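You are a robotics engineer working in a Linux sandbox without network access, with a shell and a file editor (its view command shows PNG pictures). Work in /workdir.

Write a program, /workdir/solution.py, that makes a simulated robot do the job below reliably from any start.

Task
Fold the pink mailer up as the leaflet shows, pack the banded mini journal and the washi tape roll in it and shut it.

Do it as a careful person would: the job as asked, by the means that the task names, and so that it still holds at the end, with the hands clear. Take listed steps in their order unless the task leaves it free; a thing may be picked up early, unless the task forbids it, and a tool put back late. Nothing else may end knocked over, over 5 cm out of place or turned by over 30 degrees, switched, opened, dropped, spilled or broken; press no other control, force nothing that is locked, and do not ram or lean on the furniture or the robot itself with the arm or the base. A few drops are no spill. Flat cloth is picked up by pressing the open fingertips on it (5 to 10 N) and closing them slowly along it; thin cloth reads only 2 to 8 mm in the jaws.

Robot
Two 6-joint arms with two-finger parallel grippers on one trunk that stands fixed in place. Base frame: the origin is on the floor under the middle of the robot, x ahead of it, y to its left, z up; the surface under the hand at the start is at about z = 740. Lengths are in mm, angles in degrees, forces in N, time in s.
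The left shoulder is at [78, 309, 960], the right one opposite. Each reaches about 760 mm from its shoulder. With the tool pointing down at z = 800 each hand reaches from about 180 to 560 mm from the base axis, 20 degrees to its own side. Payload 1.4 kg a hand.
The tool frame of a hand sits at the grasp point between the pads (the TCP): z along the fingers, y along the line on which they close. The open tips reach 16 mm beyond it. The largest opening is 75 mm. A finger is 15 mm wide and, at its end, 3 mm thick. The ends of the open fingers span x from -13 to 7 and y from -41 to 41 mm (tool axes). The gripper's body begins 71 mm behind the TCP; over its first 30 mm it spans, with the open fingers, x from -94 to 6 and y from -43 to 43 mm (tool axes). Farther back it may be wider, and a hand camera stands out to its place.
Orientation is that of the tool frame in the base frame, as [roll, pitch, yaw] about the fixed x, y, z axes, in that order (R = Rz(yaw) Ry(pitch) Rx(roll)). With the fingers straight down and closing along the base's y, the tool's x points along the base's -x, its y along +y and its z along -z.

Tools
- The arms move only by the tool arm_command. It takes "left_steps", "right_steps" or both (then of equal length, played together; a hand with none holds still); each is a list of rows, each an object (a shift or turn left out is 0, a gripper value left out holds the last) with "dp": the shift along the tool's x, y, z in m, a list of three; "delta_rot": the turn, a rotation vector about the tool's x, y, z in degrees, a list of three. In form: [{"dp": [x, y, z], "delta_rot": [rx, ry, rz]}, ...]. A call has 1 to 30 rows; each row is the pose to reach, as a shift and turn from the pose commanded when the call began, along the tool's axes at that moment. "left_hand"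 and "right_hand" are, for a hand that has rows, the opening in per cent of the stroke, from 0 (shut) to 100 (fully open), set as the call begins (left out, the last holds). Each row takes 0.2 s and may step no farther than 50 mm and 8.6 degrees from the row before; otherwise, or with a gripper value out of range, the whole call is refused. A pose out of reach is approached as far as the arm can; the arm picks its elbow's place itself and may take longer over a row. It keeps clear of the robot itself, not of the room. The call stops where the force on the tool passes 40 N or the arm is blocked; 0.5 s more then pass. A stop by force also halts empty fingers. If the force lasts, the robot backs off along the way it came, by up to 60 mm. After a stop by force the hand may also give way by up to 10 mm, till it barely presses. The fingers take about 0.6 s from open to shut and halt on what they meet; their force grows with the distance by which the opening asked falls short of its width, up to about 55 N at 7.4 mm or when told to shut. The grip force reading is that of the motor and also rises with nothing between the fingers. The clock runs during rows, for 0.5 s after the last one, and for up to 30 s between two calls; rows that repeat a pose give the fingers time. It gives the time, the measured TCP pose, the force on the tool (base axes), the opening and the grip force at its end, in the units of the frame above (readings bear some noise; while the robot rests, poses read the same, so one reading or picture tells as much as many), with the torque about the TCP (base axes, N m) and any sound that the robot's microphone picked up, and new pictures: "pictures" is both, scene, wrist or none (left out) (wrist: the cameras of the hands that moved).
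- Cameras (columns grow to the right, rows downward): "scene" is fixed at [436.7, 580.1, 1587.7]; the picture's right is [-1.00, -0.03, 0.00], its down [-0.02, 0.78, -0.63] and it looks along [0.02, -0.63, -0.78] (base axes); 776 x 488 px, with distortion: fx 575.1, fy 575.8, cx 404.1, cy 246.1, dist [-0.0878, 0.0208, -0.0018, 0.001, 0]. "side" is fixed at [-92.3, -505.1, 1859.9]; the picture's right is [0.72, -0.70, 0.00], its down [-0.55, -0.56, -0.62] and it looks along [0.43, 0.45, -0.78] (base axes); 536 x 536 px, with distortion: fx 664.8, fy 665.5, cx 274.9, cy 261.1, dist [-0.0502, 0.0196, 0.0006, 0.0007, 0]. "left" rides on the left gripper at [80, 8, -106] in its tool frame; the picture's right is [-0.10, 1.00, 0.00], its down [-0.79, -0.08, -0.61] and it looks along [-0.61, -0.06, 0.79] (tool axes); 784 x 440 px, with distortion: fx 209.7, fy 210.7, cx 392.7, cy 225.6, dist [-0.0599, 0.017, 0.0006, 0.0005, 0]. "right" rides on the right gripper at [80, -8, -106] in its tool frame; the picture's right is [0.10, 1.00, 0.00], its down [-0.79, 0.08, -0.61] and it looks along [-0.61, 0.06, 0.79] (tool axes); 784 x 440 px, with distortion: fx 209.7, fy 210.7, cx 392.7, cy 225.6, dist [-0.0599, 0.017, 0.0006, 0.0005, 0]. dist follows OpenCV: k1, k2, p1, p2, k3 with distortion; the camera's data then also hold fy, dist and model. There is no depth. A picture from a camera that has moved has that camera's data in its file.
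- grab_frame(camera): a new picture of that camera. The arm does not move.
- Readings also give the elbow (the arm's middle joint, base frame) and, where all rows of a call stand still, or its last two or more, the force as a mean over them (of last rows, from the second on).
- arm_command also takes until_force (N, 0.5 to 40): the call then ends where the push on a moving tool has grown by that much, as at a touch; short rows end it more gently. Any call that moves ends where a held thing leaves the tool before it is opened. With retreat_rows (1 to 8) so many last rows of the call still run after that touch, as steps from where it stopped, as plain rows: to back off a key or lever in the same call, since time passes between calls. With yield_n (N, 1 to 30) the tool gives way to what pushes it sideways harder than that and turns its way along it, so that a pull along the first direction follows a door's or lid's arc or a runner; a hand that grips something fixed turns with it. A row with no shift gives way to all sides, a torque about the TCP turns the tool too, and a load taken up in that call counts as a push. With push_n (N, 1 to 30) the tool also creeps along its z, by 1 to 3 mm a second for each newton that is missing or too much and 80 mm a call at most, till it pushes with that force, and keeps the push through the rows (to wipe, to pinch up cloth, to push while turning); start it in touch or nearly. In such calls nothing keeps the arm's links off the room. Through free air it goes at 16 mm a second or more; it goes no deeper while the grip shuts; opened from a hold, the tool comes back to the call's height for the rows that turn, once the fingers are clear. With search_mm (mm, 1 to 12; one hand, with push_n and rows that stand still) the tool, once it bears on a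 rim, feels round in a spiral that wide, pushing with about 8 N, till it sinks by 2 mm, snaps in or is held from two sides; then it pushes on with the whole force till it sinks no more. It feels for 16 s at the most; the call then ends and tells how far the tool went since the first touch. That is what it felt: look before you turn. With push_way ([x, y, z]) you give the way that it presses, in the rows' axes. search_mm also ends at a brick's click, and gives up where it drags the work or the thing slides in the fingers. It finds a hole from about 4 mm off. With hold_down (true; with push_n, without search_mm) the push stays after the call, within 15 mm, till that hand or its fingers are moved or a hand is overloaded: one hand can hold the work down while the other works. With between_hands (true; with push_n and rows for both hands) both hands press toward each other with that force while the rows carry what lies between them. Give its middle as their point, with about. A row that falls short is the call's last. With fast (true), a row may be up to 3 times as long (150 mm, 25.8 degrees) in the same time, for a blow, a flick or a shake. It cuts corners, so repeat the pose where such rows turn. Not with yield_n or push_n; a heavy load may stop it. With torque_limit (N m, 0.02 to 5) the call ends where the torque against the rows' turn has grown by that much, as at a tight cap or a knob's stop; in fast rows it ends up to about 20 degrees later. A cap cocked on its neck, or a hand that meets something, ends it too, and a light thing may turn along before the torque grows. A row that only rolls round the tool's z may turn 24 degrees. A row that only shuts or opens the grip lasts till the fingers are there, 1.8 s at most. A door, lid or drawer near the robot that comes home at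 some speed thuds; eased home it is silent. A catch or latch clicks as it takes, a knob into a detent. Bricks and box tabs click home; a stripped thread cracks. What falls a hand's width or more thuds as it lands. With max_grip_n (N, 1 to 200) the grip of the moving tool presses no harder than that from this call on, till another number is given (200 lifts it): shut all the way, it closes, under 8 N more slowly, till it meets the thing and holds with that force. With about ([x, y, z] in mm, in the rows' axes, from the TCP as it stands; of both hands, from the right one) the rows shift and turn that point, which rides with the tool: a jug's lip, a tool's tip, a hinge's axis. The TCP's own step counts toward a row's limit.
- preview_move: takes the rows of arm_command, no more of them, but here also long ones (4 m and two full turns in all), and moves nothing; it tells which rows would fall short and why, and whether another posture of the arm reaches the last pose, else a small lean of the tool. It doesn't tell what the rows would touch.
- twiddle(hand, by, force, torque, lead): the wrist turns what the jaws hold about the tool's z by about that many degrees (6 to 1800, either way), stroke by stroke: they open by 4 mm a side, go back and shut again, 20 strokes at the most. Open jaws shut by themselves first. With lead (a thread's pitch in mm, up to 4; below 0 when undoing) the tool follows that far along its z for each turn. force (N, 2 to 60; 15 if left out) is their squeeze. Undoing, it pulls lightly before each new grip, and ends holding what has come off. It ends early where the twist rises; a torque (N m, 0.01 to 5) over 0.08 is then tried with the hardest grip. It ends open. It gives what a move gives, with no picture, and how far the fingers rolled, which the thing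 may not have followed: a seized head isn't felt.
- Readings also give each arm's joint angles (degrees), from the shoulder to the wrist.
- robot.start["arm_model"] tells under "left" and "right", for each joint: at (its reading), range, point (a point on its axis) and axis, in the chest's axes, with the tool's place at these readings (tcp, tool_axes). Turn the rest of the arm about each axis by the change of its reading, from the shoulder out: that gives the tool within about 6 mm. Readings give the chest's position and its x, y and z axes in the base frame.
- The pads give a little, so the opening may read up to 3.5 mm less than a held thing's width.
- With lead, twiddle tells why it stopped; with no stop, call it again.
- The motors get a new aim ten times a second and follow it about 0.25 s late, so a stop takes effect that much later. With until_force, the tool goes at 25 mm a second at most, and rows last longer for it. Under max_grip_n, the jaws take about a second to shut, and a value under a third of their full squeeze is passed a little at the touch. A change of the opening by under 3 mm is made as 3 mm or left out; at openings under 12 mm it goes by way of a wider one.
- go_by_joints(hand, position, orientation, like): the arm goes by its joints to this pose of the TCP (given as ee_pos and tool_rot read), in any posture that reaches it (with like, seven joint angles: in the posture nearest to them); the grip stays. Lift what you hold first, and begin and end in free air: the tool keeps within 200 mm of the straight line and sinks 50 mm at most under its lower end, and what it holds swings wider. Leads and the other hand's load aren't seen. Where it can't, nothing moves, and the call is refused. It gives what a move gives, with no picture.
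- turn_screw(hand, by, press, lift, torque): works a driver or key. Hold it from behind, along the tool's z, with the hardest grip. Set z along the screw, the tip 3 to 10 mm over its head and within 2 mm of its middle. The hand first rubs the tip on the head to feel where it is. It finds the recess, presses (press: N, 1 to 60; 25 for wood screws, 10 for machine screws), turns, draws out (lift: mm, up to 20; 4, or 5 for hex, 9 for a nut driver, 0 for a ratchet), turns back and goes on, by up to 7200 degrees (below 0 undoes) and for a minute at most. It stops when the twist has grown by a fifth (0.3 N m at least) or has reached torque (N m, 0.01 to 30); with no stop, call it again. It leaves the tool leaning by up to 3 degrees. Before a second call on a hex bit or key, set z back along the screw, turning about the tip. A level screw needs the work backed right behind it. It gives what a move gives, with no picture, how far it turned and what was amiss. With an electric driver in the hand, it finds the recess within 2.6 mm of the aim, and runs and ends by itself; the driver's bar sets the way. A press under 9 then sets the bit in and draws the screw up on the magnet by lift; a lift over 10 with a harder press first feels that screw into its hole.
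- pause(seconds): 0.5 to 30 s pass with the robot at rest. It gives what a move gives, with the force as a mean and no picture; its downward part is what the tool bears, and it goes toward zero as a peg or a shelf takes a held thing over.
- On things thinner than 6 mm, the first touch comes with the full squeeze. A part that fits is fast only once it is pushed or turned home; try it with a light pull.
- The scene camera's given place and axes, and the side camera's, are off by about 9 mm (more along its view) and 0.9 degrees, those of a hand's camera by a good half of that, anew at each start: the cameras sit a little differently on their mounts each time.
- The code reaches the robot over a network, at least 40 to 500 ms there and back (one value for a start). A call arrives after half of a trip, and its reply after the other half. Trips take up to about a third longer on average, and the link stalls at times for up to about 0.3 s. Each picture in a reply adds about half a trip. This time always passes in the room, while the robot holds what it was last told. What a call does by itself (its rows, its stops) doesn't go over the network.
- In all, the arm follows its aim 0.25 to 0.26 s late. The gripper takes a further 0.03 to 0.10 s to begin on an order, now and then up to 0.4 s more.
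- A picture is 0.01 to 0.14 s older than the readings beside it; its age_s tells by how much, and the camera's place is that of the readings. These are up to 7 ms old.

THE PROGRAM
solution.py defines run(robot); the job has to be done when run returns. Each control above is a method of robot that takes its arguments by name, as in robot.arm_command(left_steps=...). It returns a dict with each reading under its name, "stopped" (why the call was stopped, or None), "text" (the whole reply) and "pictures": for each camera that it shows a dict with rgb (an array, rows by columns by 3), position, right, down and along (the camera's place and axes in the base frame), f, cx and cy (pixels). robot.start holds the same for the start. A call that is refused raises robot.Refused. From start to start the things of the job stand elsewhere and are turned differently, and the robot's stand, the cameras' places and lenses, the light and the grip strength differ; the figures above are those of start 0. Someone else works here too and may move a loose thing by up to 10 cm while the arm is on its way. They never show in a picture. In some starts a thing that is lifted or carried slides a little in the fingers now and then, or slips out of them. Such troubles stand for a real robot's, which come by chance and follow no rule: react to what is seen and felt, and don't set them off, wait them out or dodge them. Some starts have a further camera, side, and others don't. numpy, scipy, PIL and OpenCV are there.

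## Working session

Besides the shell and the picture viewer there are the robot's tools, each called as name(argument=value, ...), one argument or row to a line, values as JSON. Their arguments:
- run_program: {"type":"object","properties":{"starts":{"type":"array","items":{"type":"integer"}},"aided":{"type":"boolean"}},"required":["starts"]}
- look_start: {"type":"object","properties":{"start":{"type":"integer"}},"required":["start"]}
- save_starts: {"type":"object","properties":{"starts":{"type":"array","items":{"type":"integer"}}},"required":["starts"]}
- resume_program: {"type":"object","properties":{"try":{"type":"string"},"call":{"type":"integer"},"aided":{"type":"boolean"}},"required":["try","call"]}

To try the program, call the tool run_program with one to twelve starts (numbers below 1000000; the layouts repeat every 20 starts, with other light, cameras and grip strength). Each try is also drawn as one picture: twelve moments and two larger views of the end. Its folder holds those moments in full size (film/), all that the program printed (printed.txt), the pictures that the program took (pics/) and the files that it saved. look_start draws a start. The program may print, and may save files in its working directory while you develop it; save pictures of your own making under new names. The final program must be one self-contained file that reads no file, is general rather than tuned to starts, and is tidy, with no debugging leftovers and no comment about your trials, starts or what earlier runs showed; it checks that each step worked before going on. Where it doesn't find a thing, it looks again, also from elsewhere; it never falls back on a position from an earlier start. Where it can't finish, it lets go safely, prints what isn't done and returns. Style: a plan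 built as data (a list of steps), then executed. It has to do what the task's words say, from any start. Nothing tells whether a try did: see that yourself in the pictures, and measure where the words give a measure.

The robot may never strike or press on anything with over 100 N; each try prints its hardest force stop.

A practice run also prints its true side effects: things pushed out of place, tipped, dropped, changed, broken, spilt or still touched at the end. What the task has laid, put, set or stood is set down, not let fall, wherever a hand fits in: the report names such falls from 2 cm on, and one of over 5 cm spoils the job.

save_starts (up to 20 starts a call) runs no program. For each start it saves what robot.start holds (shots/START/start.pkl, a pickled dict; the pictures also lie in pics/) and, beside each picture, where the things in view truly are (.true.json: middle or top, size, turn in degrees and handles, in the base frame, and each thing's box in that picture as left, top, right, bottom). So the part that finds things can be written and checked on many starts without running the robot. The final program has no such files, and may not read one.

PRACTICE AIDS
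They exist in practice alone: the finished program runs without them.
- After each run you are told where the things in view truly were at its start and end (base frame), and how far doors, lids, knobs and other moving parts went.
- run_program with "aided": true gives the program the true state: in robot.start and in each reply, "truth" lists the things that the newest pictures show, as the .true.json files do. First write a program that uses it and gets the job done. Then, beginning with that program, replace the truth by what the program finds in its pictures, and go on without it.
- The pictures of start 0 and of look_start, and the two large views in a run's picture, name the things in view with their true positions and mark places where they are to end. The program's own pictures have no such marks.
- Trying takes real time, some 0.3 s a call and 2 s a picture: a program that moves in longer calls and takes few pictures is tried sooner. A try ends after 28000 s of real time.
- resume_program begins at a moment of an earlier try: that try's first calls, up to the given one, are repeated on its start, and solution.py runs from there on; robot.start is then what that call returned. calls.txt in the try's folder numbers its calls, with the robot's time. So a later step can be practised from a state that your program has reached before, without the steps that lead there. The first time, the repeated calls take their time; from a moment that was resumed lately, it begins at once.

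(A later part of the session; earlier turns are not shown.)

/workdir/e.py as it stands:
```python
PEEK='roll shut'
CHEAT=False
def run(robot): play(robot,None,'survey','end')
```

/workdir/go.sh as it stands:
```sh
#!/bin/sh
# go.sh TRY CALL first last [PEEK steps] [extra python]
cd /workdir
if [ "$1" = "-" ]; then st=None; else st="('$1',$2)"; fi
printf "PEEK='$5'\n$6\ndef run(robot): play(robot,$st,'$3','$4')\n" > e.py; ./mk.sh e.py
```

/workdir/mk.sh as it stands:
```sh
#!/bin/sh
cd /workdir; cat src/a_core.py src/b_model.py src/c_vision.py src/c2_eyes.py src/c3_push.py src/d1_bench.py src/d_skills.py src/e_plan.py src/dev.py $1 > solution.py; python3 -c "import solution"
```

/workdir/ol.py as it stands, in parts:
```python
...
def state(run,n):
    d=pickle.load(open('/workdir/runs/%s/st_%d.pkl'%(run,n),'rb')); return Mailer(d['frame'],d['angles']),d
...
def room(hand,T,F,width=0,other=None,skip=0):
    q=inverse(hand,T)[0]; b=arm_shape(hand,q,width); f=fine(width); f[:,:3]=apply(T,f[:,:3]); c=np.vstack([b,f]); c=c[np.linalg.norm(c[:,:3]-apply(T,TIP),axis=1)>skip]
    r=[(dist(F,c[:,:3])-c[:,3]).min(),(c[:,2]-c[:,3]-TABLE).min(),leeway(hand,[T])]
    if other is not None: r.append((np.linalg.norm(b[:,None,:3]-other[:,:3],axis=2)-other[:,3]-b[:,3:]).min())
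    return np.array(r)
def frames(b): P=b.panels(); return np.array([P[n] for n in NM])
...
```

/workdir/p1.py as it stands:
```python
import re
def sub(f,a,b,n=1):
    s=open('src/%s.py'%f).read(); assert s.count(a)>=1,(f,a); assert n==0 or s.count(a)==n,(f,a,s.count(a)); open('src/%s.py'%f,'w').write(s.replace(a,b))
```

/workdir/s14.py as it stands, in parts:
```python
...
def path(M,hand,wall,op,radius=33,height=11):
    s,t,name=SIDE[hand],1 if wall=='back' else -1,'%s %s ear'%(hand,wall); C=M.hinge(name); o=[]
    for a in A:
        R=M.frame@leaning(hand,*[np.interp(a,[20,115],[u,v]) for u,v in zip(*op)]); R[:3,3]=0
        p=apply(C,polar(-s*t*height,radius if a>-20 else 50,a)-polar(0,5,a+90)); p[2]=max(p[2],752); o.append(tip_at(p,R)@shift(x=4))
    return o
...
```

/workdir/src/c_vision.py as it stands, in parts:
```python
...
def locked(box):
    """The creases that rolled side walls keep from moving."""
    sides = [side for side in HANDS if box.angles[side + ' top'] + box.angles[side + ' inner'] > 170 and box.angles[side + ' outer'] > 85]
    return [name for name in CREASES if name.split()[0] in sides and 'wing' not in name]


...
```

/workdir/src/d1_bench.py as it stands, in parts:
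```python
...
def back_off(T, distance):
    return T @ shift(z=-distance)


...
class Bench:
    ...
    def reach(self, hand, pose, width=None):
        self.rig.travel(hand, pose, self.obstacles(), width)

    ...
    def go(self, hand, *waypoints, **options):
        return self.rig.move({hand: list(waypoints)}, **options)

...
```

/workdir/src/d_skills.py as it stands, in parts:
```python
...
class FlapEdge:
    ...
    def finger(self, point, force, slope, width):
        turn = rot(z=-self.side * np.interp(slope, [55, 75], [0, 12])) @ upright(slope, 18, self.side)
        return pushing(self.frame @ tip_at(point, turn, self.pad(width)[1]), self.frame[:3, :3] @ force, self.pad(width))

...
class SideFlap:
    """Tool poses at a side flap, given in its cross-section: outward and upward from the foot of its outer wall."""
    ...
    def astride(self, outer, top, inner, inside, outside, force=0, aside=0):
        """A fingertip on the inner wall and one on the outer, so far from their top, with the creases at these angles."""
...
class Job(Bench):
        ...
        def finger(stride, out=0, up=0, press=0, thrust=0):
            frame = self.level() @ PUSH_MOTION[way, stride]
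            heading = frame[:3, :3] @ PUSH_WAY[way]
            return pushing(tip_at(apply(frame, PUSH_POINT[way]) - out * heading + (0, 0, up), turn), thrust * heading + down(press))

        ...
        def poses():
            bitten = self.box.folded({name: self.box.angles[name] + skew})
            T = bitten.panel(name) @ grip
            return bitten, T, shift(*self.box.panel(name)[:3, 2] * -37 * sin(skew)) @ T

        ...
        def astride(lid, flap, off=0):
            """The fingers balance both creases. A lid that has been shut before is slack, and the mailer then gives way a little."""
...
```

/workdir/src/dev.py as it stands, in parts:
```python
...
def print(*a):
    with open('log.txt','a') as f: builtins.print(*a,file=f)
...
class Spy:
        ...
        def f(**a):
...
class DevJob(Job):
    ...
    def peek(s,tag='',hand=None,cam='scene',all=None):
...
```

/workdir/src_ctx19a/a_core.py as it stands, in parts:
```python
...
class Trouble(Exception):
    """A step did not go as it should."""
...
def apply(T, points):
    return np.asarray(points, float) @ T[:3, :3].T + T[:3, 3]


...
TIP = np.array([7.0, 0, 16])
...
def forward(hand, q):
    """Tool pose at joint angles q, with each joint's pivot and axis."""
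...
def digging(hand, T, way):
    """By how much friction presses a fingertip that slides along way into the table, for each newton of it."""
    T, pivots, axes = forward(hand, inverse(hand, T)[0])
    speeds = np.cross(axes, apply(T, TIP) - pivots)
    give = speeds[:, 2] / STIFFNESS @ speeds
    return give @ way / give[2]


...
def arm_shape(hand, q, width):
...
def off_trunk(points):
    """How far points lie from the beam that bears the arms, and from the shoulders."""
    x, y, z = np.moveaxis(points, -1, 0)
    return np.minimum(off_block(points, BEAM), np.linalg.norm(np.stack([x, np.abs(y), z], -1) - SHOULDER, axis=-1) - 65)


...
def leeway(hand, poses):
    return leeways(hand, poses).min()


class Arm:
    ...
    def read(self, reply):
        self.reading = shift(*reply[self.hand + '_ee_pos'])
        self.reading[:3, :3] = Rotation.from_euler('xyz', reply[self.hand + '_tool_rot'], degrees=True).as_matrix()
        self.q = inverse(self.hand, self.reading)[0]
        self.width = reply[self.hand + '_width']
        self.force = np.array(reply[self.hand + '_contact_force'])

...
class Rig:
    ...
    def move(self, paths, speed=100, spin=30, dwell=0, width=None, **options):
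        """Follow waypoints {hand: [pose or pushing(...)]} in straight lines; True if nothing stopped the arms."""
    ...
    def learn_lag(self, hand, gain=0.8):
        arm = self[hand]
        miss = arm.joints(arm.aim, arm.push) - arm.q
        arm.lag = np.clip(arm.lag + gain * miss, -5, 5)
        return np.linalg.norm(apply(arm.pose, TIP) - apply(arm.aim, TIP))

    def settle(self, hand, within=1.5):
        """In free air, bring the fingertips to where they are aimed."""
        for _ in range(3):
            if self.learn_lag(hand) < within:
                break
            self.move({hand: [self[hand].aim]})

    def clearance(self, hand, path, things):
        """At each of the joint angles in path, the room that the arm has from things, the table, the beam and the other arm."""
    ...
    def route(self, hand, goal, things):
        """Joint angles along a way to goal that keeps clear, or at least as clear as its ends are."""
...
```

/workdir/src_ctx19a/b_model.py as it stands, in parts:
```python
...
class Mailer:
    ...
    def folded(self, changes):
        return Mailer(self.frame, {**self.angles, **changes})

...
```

```bash
cd /workdir && ls runs/136_start42 | grep -v "look_\|st_" ; sed -n 86,93p runs/136_start42/calls.txt | cut -c1-260; cat src/c3_push.py
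```

```text
calls.txt
film
film.png
log.txt
pics
printed.txt
solution.py
86 142.2 s grab_frame
87 143.8 s arm_command
88 144.7 s arm_command
89 146.7 s arm_command
90 151.6 s arm_command
91 152.8 s arm_command
92 153.6 s go_by_joints
93 154.4 s go_by_joints


# ---------------------------------------------------------------- pushing the flat mailer about

EDGES = [(210, 27, 0), (210, -27, 0), (180, -47.3, -90), (180, 47.3, 90), (133, 75, 0), (133, -75, 0), (60, -109, -90),
         (126.5, 170, 0), (102, 193.5, 71), (73, 226, 0), (40, 261, 90)]
BALANCE, GYRATION = np.array([0, 52, 0]), 128
STRIDE, CELL = 20, 10
OUTLINE = np.array([apply(frames_of(Mailer(np.eye(4)))[k], p) for k, p in zip(RIM_PANEL[RIM_FOLD < 0][::3], RIM_POINT[RIM_FOLD < 0][::3])])


def push_table():
    """For each way of pushing an edge: where the fingertip bears, its way, and the motions of the mailer, stride by stride."""
    rows = []
    for (x, y, facing), s, slant in product(EDGES, (-1, 1), (-18, 0, 18)):
        out = np.array([s * cos(facing), sin(facing), 0])
        point, way = (s * x, y, 0) + 4 * out, apply(rot(z=slant), -out)
        turn = np.cross(point - BALANCE, way) / GYRATION ** 2
        speed = way + np.cross(turn, point - BALANCE)
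        twist = np.zeros((4, 4))
        twist[0, 1], twist[1, 0], twist[:3, 3] = -turn[2], turn[2], way - np.cross(turn, BALANCE)
        rows.append((point, unit(speed), [expm(twist * k * STRIDE / np.linalg.norm(speed)) for k in range(11)]))
    return [np.array(column) for column in zip(*rows)]


PUSH_POINT, PUSH_WAY, PUSH_MOTION = push_table()
PUSH_TURNS = [(hand, rot(z=-90) @ leaning(hand, heading, lean, spin))
              for hand, heading, lean, spin in product(HANDS, (0, 45, 90, 135, 180), (12, 30), (-90, -45, 0, 45))]


class Pusher:
    """Plans pushes that bring the flat mailer to a place of enough merit without its touching anything."""

    def __init__(self, views, room, merit):
        self.room, self.merit = room, merit
        grid = np.mgrid[100:700:CELL, -300:650:CELL, TABLE:TABLE + 1][..., 0].transpose(1, 2, 0).astype(float)
        self.corner = grid[0, 0, :2]
        free = cv2.erode(np.uint8((evidence(views, table_top, grid) > 0) & (room(grid) > 15)), np.ones((3, 3)))
        self.ease = []
        for hand, turn in PUSH_TURNS:
            poses = np.tile(tip_at((0, 0, 0), turn), (*grid.shape[:2], 1, 1))
            poses[..., :3, 3] += grid
            points, radii = bulk(poses)
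            self.ease.append(free * np.minimum(leeways(hand, poses), (room(points) - radii).min(-1) / 3))
        self.ease = np.array(self.ease)

    def clear(self, frames):
        return self.room(np.einsum('...ij,nj->...ni', frames[..., :3, :3], OUTLINE) + frames[..., None, :3, 3]).min(-1)

    def worth(self, frames):
        return np.minimum(self.merit(frames), 3 + self.clear(frames))

    def pushes(self, frame):
        """The pushes that can be made: (frame afterwards, its merit, the risk, (way of pushing, strides, ease of each turn of the hand))."""
        frames = frame @ PUSH_MOTION
        tips = np.einsum('pkij,pj->pki', frames[..., :2, :3], PUSH_POINT) + frames[..., :2, 3]
        tips[:, 0] -= 12 * PUSH_WAY @ frame[:2, :3].T
        cells = np.clip(np.round((tips - self.corner) / CELL).astype(int), 0, np.array(self.ease.shape[1:]) - 1)
        ease = np.minimum.accumulate(self.ease[:, cells[..., 0], cells[..., 1]], -1)
        room = self.clear(frames)
        spare = np.minimum.accumulate(room - np.minimum(room[0, 0] - 4, 3 + 0.7 * np.arange(11)), -1)
        way, strides = np.nonzero((ease.max(0) > 6) & (spare > 0) & (np.arange(11) > 0))
        merits = self.worth(frames[way, strides]) if len(way) else []
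        return [(frames[p, k], merit, k / 10 + 12 / ease[:, p, k].max(), (p, k, ease[:, p, k])) for p, k, merit in zip(way, strides, merits)]

    def first_push(self, frame, wanted, middle):
        """The worth that a few pushes attain, up to the wanted one, and the first of them; the search favours places near middle."""
        fringe, best = [(frame, 0, None)], (-np.inf, -np.inf, None)
        for _ in range(4):
            found = [(after, worth, spent + risk, first or push) for place, spent, first in fringe for after, worth, risk, push in self.pushes(place)]
            best = max([best] + [(min(worth, wanted + 8) - spent, worth, first) for _, worth, spent, first in found], key=lambda row: row[0])
            if best[1] >= wanted:
                break
            spots = {tuple(np.round(place_of(after) / (25, 25, 10))): (after, spent, first) for after, _, spent, first in sorted(found, key=lambda row: -row[2])}
            fringe = sorted(spots.values(), key=lambda row: np.linalg.norm((place_of(row[0]) - middle) * (1, 0.6, 2)))[:60]
        return min(best[1], wanted), best[2]
```

```bash
cd /workdir && cat > t9.py <<'E'
exec(open('ol.py').read())
r=np.array([40.5,34,118.7,33.2,57.8,-50.0])
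for sg in [(1,1,1,1,1,1),(-1,1,1,1,1,1),(1,1,1,1,1,-1),(-1,1,1,1,1,-1)]:
    q=r*sg; T=forward('left',q)[0]; print(sg,T[:3,3],T[:3,2])
q=r; T,P,A=forward('left',q); b=arm_shape('left',q,0); print((off_trunk(b[:,:3])-b[:,3]).min(), leeway('left',[T]), P)
for w in [(0,1,0),(-0.3,1,0),(1,0,0),(-1,0,0)]: print(w,digging('left',T,np.array(w,float)))
E
python3 t9.py; cat runs/136_start42/printed.txt | tail -5 | cut -c1-400
```

```text
(1, 1, 1, 1, 1, 1) [234.8  71.6 760.1] [-0.4 -0.3 -0.8]
(-1, 1, 1, 1, 1, 1) [312.9 437.  760.1] [ 0.3 -0.5 -0.8]
(1, 1, 1, 1, 1, -1) [200.6  25.9 795.9] [-0.4 -0.3 -0.8]
(-1, 1, 1, 1, 1, -1) [352.8 396.  795.9] [ 0.3 -0.5 -0.8]
56.801108959411096 18.933702986470365 [[  60.   300.   919.1]
 [  75.2  287.   960. ]
 [ 187.5  191.1 1178.9]
 [ 313.5   83.5  988.7]
 [ 307.7   88.5  915.1]
 [ 307.7   88.5  915.1]]
(0, 1, 0) -0.4411634126641654
(-0.3, 1, 0) -0.28565847915295356
(1, 0, 0) -0.5183497783707063
(-1, 0, 0) 0.5183497783707063
LEFT pack2 ['pack2', 'pack2', 'pack2', 'pack2'] 0 cheats 2 clicks 1134s
```

```bash
cd /workdir && cp -r src src_ctx20a && cat > t9.py <<'E'
from p1 import sub
sub('a_core','''        for _ in range(3):
            if self.learn_lag(hand) < within:
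                break
            self.move({hand: [self[hand].aim]})
''','''        for _ in range(3):
            if self.learn_lag(hand) < within:
                return
            self.move({hand: [self[hand].aim]})
        self[hand].miss > 4 and print('  settle miss %.0f' % self[hand].miss)  #dev
        require(self[hand].miss < 10, 'the %s hand is caught on something' % hand)
''')
sub('a_core','''        return np.linalg.norm(apply(arm.pose, TIP) - apply(arm.aim, TIP))
''','''        return arm.miss
''')
sub('a_core','''    def pushed(self, force):''','''    @property
    def miss(self):
        """How far the fingertips are from where they are aimed."""
        return np.linalg.norm(apply(self.pose, TIP) - apply(self.aim, TIP))

    def pushed(self, force):''')
sub('a_core','''    """A step did not go as it should."""
''','''    """A step did not go as it should."""


def require(condition, complaint):
    if not condition:
        raise Trouble(complaint)
''')
sub('d1_bench','''def require(condition, complaint):
    if not condition:
        raise Trouble(complaint)


''','')
sub('a_core','''    def clearance(self, hand, path, things):''','''    def clearance(self, hand, path, things, width=None):''')
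sub('a_core','''arm_shape(hand, q, self[hand].width)''','''arm_shape(hand, q, self[hand].width if width is None else width)''')
sub('a_core','''    def route(self, hand, goal, things):''','''    def route(self, hand, goal, things, width):''')
sub('a_core','''self.clearance(hand, ends, things) - 2''','''self.clearance(hand, ends, things, width) - 2''')
sub('a_core','''self.clearance(hand, path, things)).max()''','''self.clearance(hand, path, things, width)).max()''')
sub('a_core','''self.route(hand, goal, things)]''','''self.route(hand, goal, things, width)]''')
sub('a_core','''        if leeway(hand, [goal]) < -4:
            raise Trouble('the %s hand cannot reach its place' % hand)
''','''        require(leeway(hand, [goal]) > -4, 'the %s hand cannot reach its place' % hand)
''')
sub('a_core','''        if not self.move({hand: path[1:] + poses[-1:]}, speed=200, spin=36, width=width):
            raise Trouble('the %s arm was stopped on its way' % hand)
''','''        require(self.move({hand: path[1:] + poses[-1:]}, speed=200, spin=36, width=width), 'the %s arm was stopped on its way' % hand)
''')
sub('d_skills','''        self.reach(hand, ready, width)
        self.rig.settle(hand)
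''','''        self.reach(hand, back_off(ready, 35), width)
        self.go(hand, ready, speed=60)
        self.rig.settle(hand)
''')
sub('d_skills','''            self.rig.learn_lag(hand, 0.5)
        self.peek('up', hand)  #dev''','''            require(self.rig.learn_lag(hand, 0.5) < 16, 'the %s fingers are caught on the flap' % hand)
        self.peek('up', hand)  #dev''')
sub('d_skills','''            require(arm.width < 12, 'the %s wall did not close on its ears' % hand)
''','''                self.check_wall(hand, 7.5 < arm.width < 13.5, 'did not close on its ears')
''')
sub('d_skills','''            require(hand + ' inner' in locked(self.box), 'the %s wall sprang back' % hand)
''','''            self.check_wall(hand, hand + ' inner' in locked(self.box), 'sprang back')
''')
sub('d_skills','''        raise Trouble('the %s tab did not click home' % hand)
''','''        self.check_wall(hand, False, 'did not click home')

    def check_wall(self, hand, rolled, complaint):
        """A side wall that is not rolled in is expected to spring half open."""
        if not rolled:
            self.box = self.box.folded({hand + ' outer': 55, hand + ' top': 55, hand + ' inner': 55})
            raise Trouble('the %s wall %s' % (hand, complaint))
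''')
sub('d_skills','''        self.reach(hand, finger(0, 12, 40)[0], 0)
''','''        self.reach(hand, max((finger(0, 12, up)[0] for up in (40, 28, 18)), key=lambda T: min(3, leeway(hand, [T]))), 0)
''')
E
python3 t9.py; grep -h "pinch 1[12]\|pinch 9\|pinch 8" runs/13[0-6]_start*/log.txt | awk '{print $2, $3}' | sort | uniq -c | awk '{printf "%s:%s(%s) ", $2,$3,$1}'
cat > t9.py <<'E'
exec(open('ol.py').read())
for run,n,hand in (('136_start49',308,'right'),('136_start59',551,'left')):
    b,d=state(run,n); f=SideFlap(b,hand)
    for a in (45,70):
        (r,_),w=f.astride(55,70,14,42,20,aside=a)
        for k in (0,35):
            T=back_off(r,k); print(hand,a,k,leeway(hand,[T]),room(hand,T,frames(b),w))
E
python3 t9.py
```

```text
11:10.3(1) 11:10.8(2) 11:10.9(3) 11:11.0(2) 11:11.1(2) 11:11.2(4) 11:11.3(3) 11:11.4(2) 11:11.5(1) 11:11.7(1) 11:8.3(1) 11:8.5(1) 11:8.6(1) 12.5:12.1(1) 12.5:12.3(2) 12.5:12.6(1) 12.5:12.7(6) 12.5:12.8(1) 12.5:12.9(1) 12.5:13.7(2) 12.5:13.9(1) 12.5:14.0(1) 12.5:9.8(1) 8:10.1(2) 8:6.8(2) 8:8.3(2) 8:8.4(1) 8:8.5(4) 8:8.6(3) 8:8.7(1) 8:8.8(1) 8:9.0(2) 8:9.1(4) 8:9.2(2) 9:10.5(1) 9:10.7(1) 9:8.2(2) 9:8.5(2) 9:9.1(2) 9:9.2(2) 9:9.3(1) 9:9.4(2) 9:9.5(1) 9:9.6(1) 9:9.7(1) 9:9.8(1) right 45 0 22.77074476378935 [11.9 29.9 22.8]
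right 45 35 21.117188894662473 [45.6 44.6 21.1]
right 70 0 23.09719709644899 [36.1 29.9 23.1]
right 70 35 21.443641227322114 [69.9 44.6 21.4]Traceback (most recent call last):
  File "/workdir/t9.py", line 3, in <module>
    b,d=state(run,n); f=SideFlap(b,hand)
        ~~~~~^^^^^^^
  File "<string>", line 5, in state
FileNotFoundError: [Errno 2] No such file or directory: '/workdir/runs/136_start59/st_551.pkl'
```

```bash
cd /workdir && cat > t9.py <<'E'
from p1 import sub
sub('d_skills','''                self.check_wall(hand, 7.5 < arm.width < 13.5, 'did not close on its ears')
''','''            self.check_wall(hand, 7.5 < arm.width < 12, 'did not close on its ears')
''')
E
python3 t9.py; cat > t9.py <<'E'
exec(open('ol.py').read())
import glob,re
n=[int(m) for m in re.findall(r'MARK (\d+) stand2',open('runs/136_start42/log.txt').read())][0]
for run,n,hand in (('136_start42',n,'left'),):
    b,d=state(run,n); f=SideFlap(b,hand)
    for a in (45,70):
        (r,_),w=f.astride(55,70,14,42,20,aside=a)
        for k in (0,35):
            T=back_off(r,k); print(hand,a,k,leeway(hand,[T]),room(hand,T,frames(b),w))
E
python3 t9.py; ./go.sh - 0 survey end "roll roll2 shut" "CHEAT=False"
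```

```text
left 45 0 23.631863348864936 [12.1 32.1 23.6]
left 45 35 22.60732148724145 [46.  46.8 22.6]
left 70 0 24.732084542635413 [36.2 32.1 24.7]
left 70 35 22.312673592690714 [70.1 46.9 22.3]
```

run_program(
  starts=[57,62,79,69,52,53,54,55,56,58],
  aided=true,
)

```text
start 57: the program ran to its end; ended at 1310 s after 804 calls; force stops 0; side effects: none; picture: runs/137_start57/film.png
truly, at the start (base frame, mm): pink mailer middle [381.0, 169.0, 741.0], turned -66.0 degrees; banded mini journal middle [385.0, -198.0, 752.0], turned -177.0 degrees; pink mailer inside top [385.0, 171.0, 743.0], turned -66.0 degrees; washi tape roll middle [386.0, -103.0, 752.0], turned -1.0 degrees; pink mailer front wall middle [307.0, 137.0, 741.0], turned to 0.0 degrees (shut 90.0, open 0.0); order board middle [385.0, -158.0, 742.0], turned 179.0 degrees; pink mailer back wall middle [455.0, 202.0, 741.0], turned to -0.0 degrees (shut 90.0, open 0.0); pink mailer left outer wall middle [334.0, 277.0, 741.0], turned to -0.0 degrees (shut 90.0, open 0.0); pink mailer left front ear middle [265.0, 236.0, 741.0], turned to -0.0 degrees (shut 90.0, open 0.0); pink mailer right front ear middle [351.0, 39.0, 741.0], turned to -0.0 degrees (shut 90.0, open 0.0); pink mailer right outer wall middle [428.0, 62.0, 741.0], turned to -0.0 degrees (shut 90.0, open 0.0); pink mailer left back ear middle [410.0, 299.0, 741.0], turned to 0.0 degrees (shut 90.0, open 0.0); pink mailer left wall top middle [321.0, 307.0, 741.0], turned to -0.0 degrees (shut 90.0, open 0.0); pink mailer right inner wall middle [453.0, 3.0, 741.0], turned to -0.0 degrees (shut 90.0, open 0.0); pink mailer right back ear middle [496.0, 102.0, 741.0], turned to 0.0 degrees (shut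 90.0, open 0.0); pink mailer right wall top middle [441.0, 32.0, 741.0], turned to -0.0 degrees (shut 90.0, open 0.0)
truly, at the end (base frame, mm): pink mailer middle [401.0, 93.0, 741.0], turned -89.0 degrees; pink mailer lid middle [401.0, 93.0, 797.0], turned to 91.5 degrees (shut 90.0, open 0.0); pink mailer right wall top middle [402.0, 8.0, 800.0], turned to 89.2 degrees (shut 90.0, open 0.0); pink mailer front wall middle [349.0, 92.0, 770.0], turned to 89.3 degrees (shut 90.0, open 0.0); pink mailer tuck flap middle [352.0, 92.0, 769.0], turned to 88.1 degrees (shut 90.0, open 0.0); pink mailer right lid wing middle [403.0, 17.0, 776.0], turned to 91.9 degrees (shut 90.0, open 0.0); pink mailer right front ear middle [373.0, 7.0, 769.0], turned to 89.4 degrees (shut 90.0, open 0.0); pink mailer right inner wall middle [402.0, 12.0, 771.0], turned to 90.1 degrees (shut 90.0, open 0.0); pink mailer right outer wall middle [402.0, 4.0, 771.0], turned to 89.5 degrees (shut 90.0, open 0.0); pink mailer back wall middle [451.0, 94.0, 771.0], turned to 91.2 degrees (shut 90.0, open 0.0); pink mailer left wall top middle [399.0, 178.0, 799.0], turned to 94.0 degrees (shut 90.0, open 0.0); pink mailer left lid wing middle [400.0, 170.0, 776.0], turned to 89.0 degrees (shut 90.0, open 0.0); pink mailer left inner wall middle [399.0, 174.0, 771.0], turned to 85.3 degrees (shut 90.0, open 0.0); pink mailer left outer wall middle [399.0, 182.0, 771.0], turned to 89.5 degrees (shut 90.0, open 0.0); order board middle [385.0, -158.0, 742.0], turned 179.0 degrees
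truly, parts that move: pink mailer front wall turns from 90 (shut) to 0 (open) degrees: 0 at the start, 0 to 142.7 on the way, 89.3 at the end; pink mailer back wall turns from 90 (shut) to 0 (open) degrees: -0 at the start, -0.2 to 91.3 on the way, 91.2 at the end; pink mailer left outer wall turns from 90 (shut) to 0 (open) degrees: -0 at the start, -5.2 to 90.4 on the way, 89.5 at the end; pink mailer left front ear turns from 90 (shut) to 0 (open) degrees: -0 at the start, -18.3 to 145 on the way, 89.4 at the end; pink mailer right front ear turns from 90 (shut) to 0 (open) degrees: -0 at the start, -15.8 to 138.5 on the way, 89.4 at the end; pink mailer right outer wall turns from 90 (shut) to 0 (open) degrees: -0 at the start, -0.1 to 90.4 on the way, 89.5 at the end; pink mailer left back ear turns from 90 (shut) to 0 (open) degrees: 0 at the start, -20.6 to 145 on the way, 89.8 at the end; pink mailer left wall top turns from 90 (shut) to 0 (open) degrees: -0 at the start, -0 to 98.2 on the way, 94 at the end
done [] 0 cheats 2 clicks 1025s

start 62: the program ran to its end; ended at 1529 s after 818 calls; force stops 0; side effects: none; picture: runs/137_start62/film.png
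truly, at the start (base frame, mm): pink mailer middle [291.0, 130.0, 741.0], turned -55.0 degrees; banded mini journal middle [221.0, -142.0, 752.0], turned 58.0 degrees; pink mailer inside top [295.0, 133.0, 743.0], turned -55.0 degrees; washi tape roll middle [298.0, -198.0, 752.0], turned -126.0 degrees; pink mailer back wall middle [357.0, 177.0, 741.0], turned to -0.0 degrees (shut 90.0, open 0.0); pink mailer lid middle [422.0, 222.0, 741.0], turned to -0.0 degrees (shut 90.0, open 0.0); order board middle [254.0, -165.0, 742.0], turned 54.0 degrees; pink mailer left lid wing middle [365.0, 303.0, 741.0], turned to 0.0 degrees (shut 90.0, open 0.0); pink mailer left back ear middle [294.0, 264.0, 741.0], turned to 0.0 degrees (shut 90.0, open 0.0); pink mailer right lid wing middle [479.0, 142.0, 741.0], turned to 0.0 degrees (shut 90.0, open 0.0); pink mailer tuck flap middle [483.0, 266.0, 741.0], turned to -0.0 degrees (shut 90.0, open 0.0); pink mailer right back ear middle [418.0, 88.0, 741.0], turned to 0.0 degrees (shut 90.0, open 0.0); pink mailer right front ear middle [289.0, -3.0, 741.0], turned to -0.0 degrees (shut 90.0, open 0.0); pink mailer right inner wall middle [396.0, -18.0, 741.0], turned to -0.0 degrees (shut 90.0, open 0.0); pink mailer right wall top middle [378.0, 8.0, 741.0], turned to -0.0 degrees (shut 90.0, open 0.0); pink mailer left outer wall middle [224.0, 226.0, 741.0], turned to -0.0 degrees (shut 90.0, open 0.0)
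truly, at the end (base frame, mm): pink mailer middle [354.0, 198.0, 741.0], turned -86.0 degrees; banded mini journal middle [221.0, -142.0, 752.0], turned 58.0 degrees; pink mailer inside top [358.0, 198.0, 743.0], turned -86.0 degrees; washi tape roll middle [298.0, -198.0, 752.0], turned -126.0 degrees; pink mailer left lid wing middle [410.0, 300.0, 848.0], turned to -0.5 degrees (shut 90.0, open 0.0); pink mailer right lid wing middle [423.0, 104.0, 848.0], turned to 0.1 degrees (shut 90.0, open 0.0); pink mailer right wall top middle [362.0, 71.0, 789.0], turned to 33.9 degrees (shut 90.0, open 0.0); pink mailer left inner wall middle [342.0, 365.0, 770.0], turned to 10.3 degrees (shut 90.0, open 0.0); pink mailer right inner wall middle [360.0, 98.0, 801.0], turned to 78.5 degrees (shut 90.0, open 0.0); pink mailer right outer wall middle [361.0, 91.0, 764.0], turned to 49.1 degrees (shut 90.0, open 0.0); pink mailer left wall top middle [344.0, 346.0, 745.0], turned to 42.9 degrees (shut 90.0, open 0.0); pink mailer left back ear middle [406.0, 309.0, 768.0], turned to -6.6 degrees (shut 90.0, open 0.0); pink mailer right front ear middle [328.0, 110.0, 771.0], turned to 87.6 degrees (shut 90.0, open 0.0); pink mailer left front ear middle [290.0, 301.0, 769.0], turned to -5.9 degrees (shut 90.0, open 0.0); pink mailer right back ear middle [394.0, 116.0, 773.0], turned to 91.8 degrees (shut 90.0, open 0.0); pink mailer left outer wall middle [346.0, 315.0, 742.0], turned to 0.8 degrees (shut 90.0, open 0.0)
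truly, parts that move: pink mailer back wall turns from 90 (shut) to 0 (open) degrees: -0 at the start, -1 to 87 on the way, 77.9 at the end; pink mailer lid turns from 90 (shut) to 0 (open) degrees: -0 at the start, -1.3 to 30.7 on the way, 12.3 at the end; pink mailer left lid wing turns from 90 (shut) to 0 (open) degrees: 0 at the start, -1.9 to 0.5 on the way, -0.5 at the end; pink mailer left back ear turns from 90 (shut) to 0 (open) degrees: 0 at the start, -19.2 to 0.1 on the way, -6.6 at the end; pink mailer right lid wing turns from 90 (shut) to 0 (open) degrees: 0 at the start, -1.5 to 0.3 on the way, 0.1 at the end; pink mailer tuck flap turns from 90 (shut) to 0 (open) degrees: -0 at the start, -1.4 to 1.4 on the way, -0.9 at the end; pink mailer right back ear turns from 90 (shut) to 0 (open) degrees: 0 at the start, -17.2 to 154.5 on the way, 91.8 at the end; pink mailer right front ear turns from 90 (shut) to 0 (open) degrees: -0 at the start, -15.4 to 150.5 on the way, 87.6 at the end
LEFT roll ['stand', 'roll', 'roll', 'roll', 'roll'] 0 cheats 0 clicks 1240s

start 79: the program ran to its end; ended at 1240 s after 828 calls; force stops 0; side effects: none; picture: runs/137_start79/film.png
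truly, at the start (base frame, mm): pink mailer middle [260.0, 226.0, 741.0], turned -88.0 degrees; banded mini journal middle [219.0, -68.0, 752.0], turned 83.0 degrees; pink mailer inside top [264.0, 226.0, 743.0], turned -88.0 degrees; washi tape roll middle [312.0, -86.0, 752.0], turned -101.0 degrees; order board middle [258.0, -75.0, 742.0], turned 79.0 degrees; pink mailer back wall middle [341.0, 229.0, 741.0], turned to -0.0 degrees (shut 90.0, open 0.0); pink mailer right inner wall middle [267.0, 45.0, 741.0], turned to -0.0 degrees (shut 90.0, open 0.0); pink mailer left back ear middle [335.0, 336.0, 741.0], turned to 0.0 degrees (shut 90.0, open 0.0); pink mailer left outer wall middle [256.0, 344.0, 741.0], turned to -0.0 degrees (shut 90.0, open 0.0); pink mailer right wall top middle [266.0, 76.0, 741.0], turned to -0.0 degrees (shut 90.0, open 0.0); pink mailer left wall top middle [255.0, 376.0, 741.0], turned to -0.0 degrees (shut 90.0, open 0.0); pink mailer front wall middle [180.0, 223.0, 741.0], turned to 0.0 degrees (shut 90.0, open 0.0); pink mailer left front ear middle [177.0, 331.0, 741.0], turned to -0.0 degrees (shut 90.0, open 0.0); pink mailer right outer wall middle [265.0, 109.0, 741.0], turned to -0.0 degrees (shut 90.0, open 0.0); pink mailer lid middle [420.0, 232.0, 741.0], turned to -0.0 degrees (shut 90.0, open 0.0); pink mailer left lid wing middle [416.0, 330.0, 741.0], turned to 0.0 degrees (shut 90.0, open 0.0)
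truly, at the end (base frame, mm): pink mailer lid middle [410.0, 85.0, 797.0], turned to 91.5 degrees (shut 90.0, open 0.0); pink mailer right wall top middle [415.0, 0.0, 799.0], turned to 91.7 degrees (shut 90.0, open 0.0); pink mailer front wall middle [358.0, 82.0, 770.0], turned to 89.3 degrees (shut 90.0, open 0.0); pink mailer tuck flap middle [361.0, 82.0, 769.0], turned to 88.1 degrees (shut 90.0, open 0.0); pink mailer right lid wing middle [415.0, 9.0, 776.0], turned to 90.5 degrees (shut 90.0, open 0.0); pink mailer right front ear middle [385.0, -1.0, 769.0], turned to 89.4 degrees (shut 90.0, open 0.0); pink mailer right inner wall middle [415.0, 4.0, 771.0], turned to 87.6 degrees (shut 90.0, open 0.0); pink mailer right outer wall middle [415.0, -3.0, 771.0], turned to 89.5 degrees (shut 90.0, open 0.0); pink mailer back wall middle [460.0, 88.0, 771.0], turned to 91.2 degrees (shut 90.0, open 0.0); pink mailer left wall top middle [404.0, 170.0, 799.0], turned to 94.0 degrees (shut 90.0, open 0.0); pink mailer left lid wing middle [406.0, 162.0, 776.0], turned to 89.3 degrees (shut 90.0, open 0.0); pink mailer left inner wall middle [405.0, 167.0, 771.0], turned to 85.3 degrees (shut 90.0, open 0.0); pink mailer left outer wall middle [404.0, 174.0, 771.0], turned to 89.5 degrees (shut 90.0, open 0.0); order board middle [258.0, -75.0, 742.0], turned 79.0 degrees; mailer leaflet middle [698.0, 229.0, 873.0], turned -72.0 degrees
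truly, parts that move: pink mailer back wall turns from 90 (shut) to 0 (open) degrees: -0 at the start, -0.9 to 91.3 on the way, 91.2 at the end; pink mailer right inner wall turns from 90 (shut) to 0 (open) degrees: -0 at the start, -0 to 109.6 on the way, 87.6 at the end; pink mailer left back ear turns from 90 (shut) to 0 (open) degrees: 0 at the start, -20.6 to 146 on the way, 89.5 at the end; pink mailer left outer wall turns from 90 (shut) to 0 (open) degrees: -0 at the start, -4.7 to 90.4 on the way, 89.5 at the end; pink mailer right wall top turns from 90 (shut) to 0 (open) degrees: -0 at the start, -0 to 94 on the way, 91.7 at the end; pink mailer left wall top turns from 90 (shut) to 0 (open) degrees: -0 at the start, -0.1 to 99.3 on the way, 94 at the end; pink mailer front wall turns from 90 (shut) to 0 (open) degrees: 0 at the start, 0 to 142.7 on the way, 89.3 at the end; pink mailer left front ear turns from 90 (shut) to 0 (open) degrees: -0 at the start, -18.3 to 138.9 on the way, 89.4 at the end
done ['shut'] 0 cheats 2 clicks 1028s

start 69: the program ran to its end; ended at 1276 s after 823 calls; force stops 0; side effects: none; picture: runs/137_start69/film.png
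truly, at the start (base frame, mm): pink mailer middle [312.0, 171.0, 741.0], turned -74.0 degrees; banded mini journal middle [383.0, -154.0, 752.0], turned 143.0 degrees; pink mailer inside top [316.0, 172.0, 743.0], turned -74.0 degrees; washi tape roll middle [445.0, -81.0, 752.0], turned -41.0 degrees; pink mailer back wall middle [390.0, 193.0, 741.0], turned to -0.0 degrees (shut 90.0, open 0.0); pink mailer right inner wall middle [362.0, -3.0, 741.0], turned to -0.0 degrees (shut 90.0, open 0.0); order board middle [409.0, -123.0, 742.0], turned 139.0 degrees; pink mailer right wall top middle [353.0, 27.0, 741.0], turned to -0.0 degrees (shut 90.0, open 0.0); pink mailer left back ear middle [358.0, 296.0, 741.0], turned to 0.0 degrees (shut 90.0, open 0.0); pink mailer right back ear middle [418.0, 90.0, 741.0], turned to 0.0 degrees (shut 90.0, open 0.0); pink mailer lid middle [465.0, 215.0, 741.0], turned to -0.0 degrees (shut 90.0, open 0.0); pink mailer front wall middle [235.0, 149.0, 741.0], turned to 0.0 degrees (shut 90.0, open 0.0); pink mailer left outer wall middle [280.0, 284.0, 741.0], turned to -0.0 degrees (shut 90.0, open 0.0); pink mailer right outer wall middle [344.0, 58.0, 741.0], turned to -0.0 degrees (shut 90.0, open 0.0); pink mailer right front ear middle [265.0, 46.0, 741.0], turned to -0.0 degrees (shut 90.0, open 0.0); pink mailer left lid wing middle [439.0, 309.0, 741.0], turned to 0.0 degrees (shut 90.0, open 0.0)
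truly, at the end (base frame, mm): pink mailer middle [398.0, 97.0, 741.0], turned -90.0 degrees; pink mailer lid middle [398.0, 97.0, 797.0], turned to 91.5 degrees (shut 90.0, open 0.0); pink mailer right wall top middle [398.0, 11.0, 799.0], turned to 92.7 degrees (shut 90.0, open 0.0); pink mailer front wall middle [346.0, 97.0, 770.0], turned to 89.3 degrees (shut 90.0, open 0.0); pink mailer tuck flap middle [349.0, 97.0, 769.0], turned to 88.1 degrees (shut 90.0, open 0.0); pink mailer right lid wing middle [399.0, 20.0, 776.0], turned to 91.9 degrees (shut 90.0, open 0.0); pink mailer right front ear middle [368.0, 11.0, 769.0], turned to 89.4 degrees (shut 90.0, open 0.0); pink mailer right inner wall middle [398.0, 15.0, 771.0], turned to 86.6 degrees (shut 90.0, open 0.0); pink mailer right outer wall middle [398.0, 8.0, 771.0], turned to 89.5 degrees (shut 90.0, open 0.0); pink mailer left wall top middle [398.0, 182.0, 799.0], turned to 94.3 degrees (shut 90.0, open 0.0); pink mailer back wall middle [449.0, 96.0, 771.0], turned to 91.2 degrees (shut 90.0, open 0.0); pink mailer left lid wing middle [399.0, 174.0, 776.0], turned to 88.9 degrees (shut 90.0, open 0.0); pink mailer left inner wall middle [398.0, 178.0, 771.0], turned to 85.0 degrees (shut 90.0, open 0.0); pink mailer left outer wall middle [398.0, 185.0, 771.0], turned to 89.5 degrees (shut 90.0, open 0.0); order board middle [408.0, -123.0, 742.0], turned 140.0 degrees; mailer leaflet middle [708.0, 285.0, 873.0], turned -82.0 degrees
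truly, parts that move: pink mailer back wall turns from 90 (shut) to 0 (open) degrees: -0 at the start, -1.3 to 91.3 on the way, 91.2 at the end; pink mailer right inner wall turns from 90 (shut) to 0 (open) degrees: -0 at the start, -0 to 111.2 on the way, 86.6 at the end; pink mailer right wall top turns from 90 (shut) to 0 (open) degrees: -0 at the start, -0.1 to 97 on the way, 92.7 at the end; pink mailer left back ear turns from 90 (shut) to 0 (open) degrees: 0 at the start, -19.1 to 145.3 on the way, 89.6 at the end; pink mailer right back ear turns from 90 (shut) to 0 (open) degrees: 0 at the start, -17.1 to 145.5 on the way, 89.4 at the end; pink mailer lid turns from 90 (shut) to 0 (open) degrees: -0 at the start, -15 to 91.5 on the way, 91.5 at the end; pink mailer front wall turns from 90 (shut) to 0 (open) degrees: 0 at the start, 0 to 143.3 on the way, 89.3 at the end; pink mailer left outer wall turns from 90 (shut) to 0 (open) degrees: -0 at the start, -5.7 to 90.4 on the way, 89.5 at the end
done [] 0 cheats 2 clicks 1033s

start 52: the program ran to its end; ended at 1227 s after 783 calls; force stops 0; side effects: none; picture: runs/137_start52/film.png
truly, at the start (base frame, mm): pink mailer middle [401.0, 211.0, 741.0], turned -120.0 degrees; banded mini journal middle [343.0, -160.0, 752.0], turned 146.0 degrees; pink mailer inside top [404.0, 209.0, 743.0], turned -120.0 degrees; washi tape roll middle [400.0, -84.0, 752.0], turned -38.0 degrees; pink mailer right front ear middle [279.0, 158.0, 741.0], turned to -0.0 degrees (shut 90.0, open 0.0); pink mailer right outer wall middle [342.0, 110.0, 741.0], turned to -0.0 degrees (shut 90.0, open 0.0); pink mailer front wall middle [331.0, 252.0, 741.0], turned to 0.0 degrees (shut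 90.0, open 0.0); pink mailer right wall top middle [326.0, 82.0, 741.0], turned to -0.0 degrees (shut 90.0, open 0.0); pink mailer right inner wall middle [310.0, 55.0, 741.0], turned to -0.0 degrees (shut 90.0, open 0.0); pink mailer right back ear middle [415.0, 79.0, 741.0], turned to 0.0 degrees (shut 90.0, open 0.0); pink mailer back wall middle [471.0, 171.0, 741.0], turned to -0.0 degrees (shut 90.0, open 0.0); pink mailer left front ear middle [386.0, 344.0, 741.0], turned to -0.0 degrees (shut 90.0, open 0.0); pink mailer left outer wall middle [460.0, 313.0, 741.0], turned to -0.0 degrees (shut 90.0, open 0.0); pink mailer right lid wing middle [490.0, 46.0, 741.0], turned to 0.0 degrees (shut 90.0, open 0.0); pink mailer left wall top middle [476.0, 341.0, 741.0], turned to -0.0 degrees (shut 90.0, open 0.0); pink mailer left back ear middle [523.0, 265.0, 741.0], turned to 0.0 degrees (shut 90.0, open 0.0)
truly, at the end (base frame, mm): pink mailer lid middle [398.0, 88.0, 797.0], turned to 91.5 degrees (shut 90.0, open 0.0); pink mailer right wall top middle [397.0, 3.0, 800.0], turned to 86.1 degrees (shut 90.0, open 0.0); pink mailer front wall middle [346.0, 89.0, 770.0], turned to 89.3 degrees (shut 90.0, open 0.0); pink mailer right lid wing middle [398.0, 13.0, 776.0], turned to 93.2 degrees (shut 90.0, open 0.0); pink mailer right front ear middle [367.0, 4.0, 769.0], turned to 89.4 degrees (shut 90.0, open 0.0); pink mailer right inner wall middle [397.0, 7.0, 772.0], turned to 93.2 degrees (shut 90.0, open 0.0); pink mailer right outer wall middle [397.0, 0.0, 771.0], turned to 89.5 degrees (shut 90.0, open 0.0); pink mailer back wall middle [449.0, 88.0, 771.0], turned to 91.2 degrees (shut 90.0, open 0.0); pink mailer left wall top middle [399.0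, 174.0, 799.0], turned to 94.1 degrees (shut 90.0, open 0.0); pink mailer left lid wing middle [400.0, 166.0, 776.0], turned to 89.0 degrees (shut 90.0, open 0.0); pink mailer left inner wall middle [399.0, 170.0, 771.0], turned to 85.2 degrees (shut 90.0, open 0.0); pink mailer left outer wall middle [399.0, 177.0, 771.0], turned to 89.5 degrees (shut 90.0, open 0.0); order board middle [367.0, -128.0, 742.0], turned 142.0 degrees; mailer leaflet middle [787.0, 250.0, 873.0], turned -96.0 degrees
truly, parts that move: pink mailer right front ear turns from 90 (shut) to 0 (open) degrees: -0 at the start, -16 to 134 on the way, 89.4 at the end; pink mailer right outer wall turns from 90 (shut) to 0 (open) degrees: -0 at the start, -0 to 90.4 on the way, 89.5 at the end; pink mailer front wall turns from 90 (shut) to 0 (open) degrees: 0 at the start, -0.3 to 142.7 on the way, 89.3 at the end; pink mailer right wall top turns from 90 (shut) to 0 (open) degrees: -0 at the start, -0 to 92.1 on the way, 86.1 at the end; pink mailer right inner wall turns from 90 (shut) to 0 (open) degrees: -0 at the start, -0 to 111.4 on the way, 93.2 at the end; pink mailer right back ear turns from 90 (shut) to 0 (open) degrees: 0 at the start, -18.9 to 144.5 on the way, 89.4 at the end; pink mailer back wall turns from 90 (shut) to 0 (open) degrees: -0 at the start, -1 to 91.3 on the way, 91.2 at the end; pink mailer left front ear turns from 90 (shut) to 0 (open) degrees: -0 at the start, -18.2 to 144.2 on the way, 89.4 at the end
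done [] 0 cheats 2 clicks 978s

start 53: the program ran to its end; ended at 1284 s after 917 calls; force stops 0; side effects: none; picture: runs/137_start53/film.png
truly, at the start (base frame, mm): pink mailer middle [341.0, 152.0, 741.0], turned -84.0 degrees; banded mini journal middle [378.0, -201.0, 752.0], turned -91.0 degrees; pink mailer inside top [345.0, 152.0, 743.0], turned -84.0 degrees; washi tape roll middle [283.0, -193.0, 752.0], turned 85.0 degrees; order board middle [338.0, -198.0, 742.0], turned -95.0 degrees; pink mailer back wall middle [421.0, 160.0, 741.0], turned to -0.0 degrees (shut 90.0, open 0.0); pink mailer front wall middle [261.0, 144.0, 741.0], turned to 0.0 degrees (shut 90.0, open 0.0); pink mailer left outer wall middle [329.0, 269.0, 741.0], turned to -0.0 degrees (shut 90.0, open 0.0); pink mailer left back ear middle [409.0, 266.0, 741.0], turned to 0.0 degrees (shut 90.0, open 0.0); pink mailer left front ear middle [251.0, 251.0, 741.0], turned to -0.0 degrees (shut 90.0, open 0.0); pink mailer left wall top middle [326.0, 301.0, 741.0], turned to -0.0 degrees (shut 90.0, open 0.0); pink mailer right outer wall middle [352.0, 35.0, 741.0], turned to -0.0 degrees (shut 90.0, open 0.0); pink mailer right back ear middle [430.0, 53.0, 741.0], turned to 0.0 degrees (shut 90.0, open 0.0); pink mailer right inner wall middle [359.0, -29.0, 741.0], turned to -0.0 degrees (shut 90.0, open 0.0); pink mailer lid middle [499.0, 167.0, 741.0], turned to -0.0 degrees (shut 90.0, open 0.0); pink mailer right front ear middle [273.0, 37.0, 741.0], turned to -0.0 degrees (shut 90.0, open 0.0)
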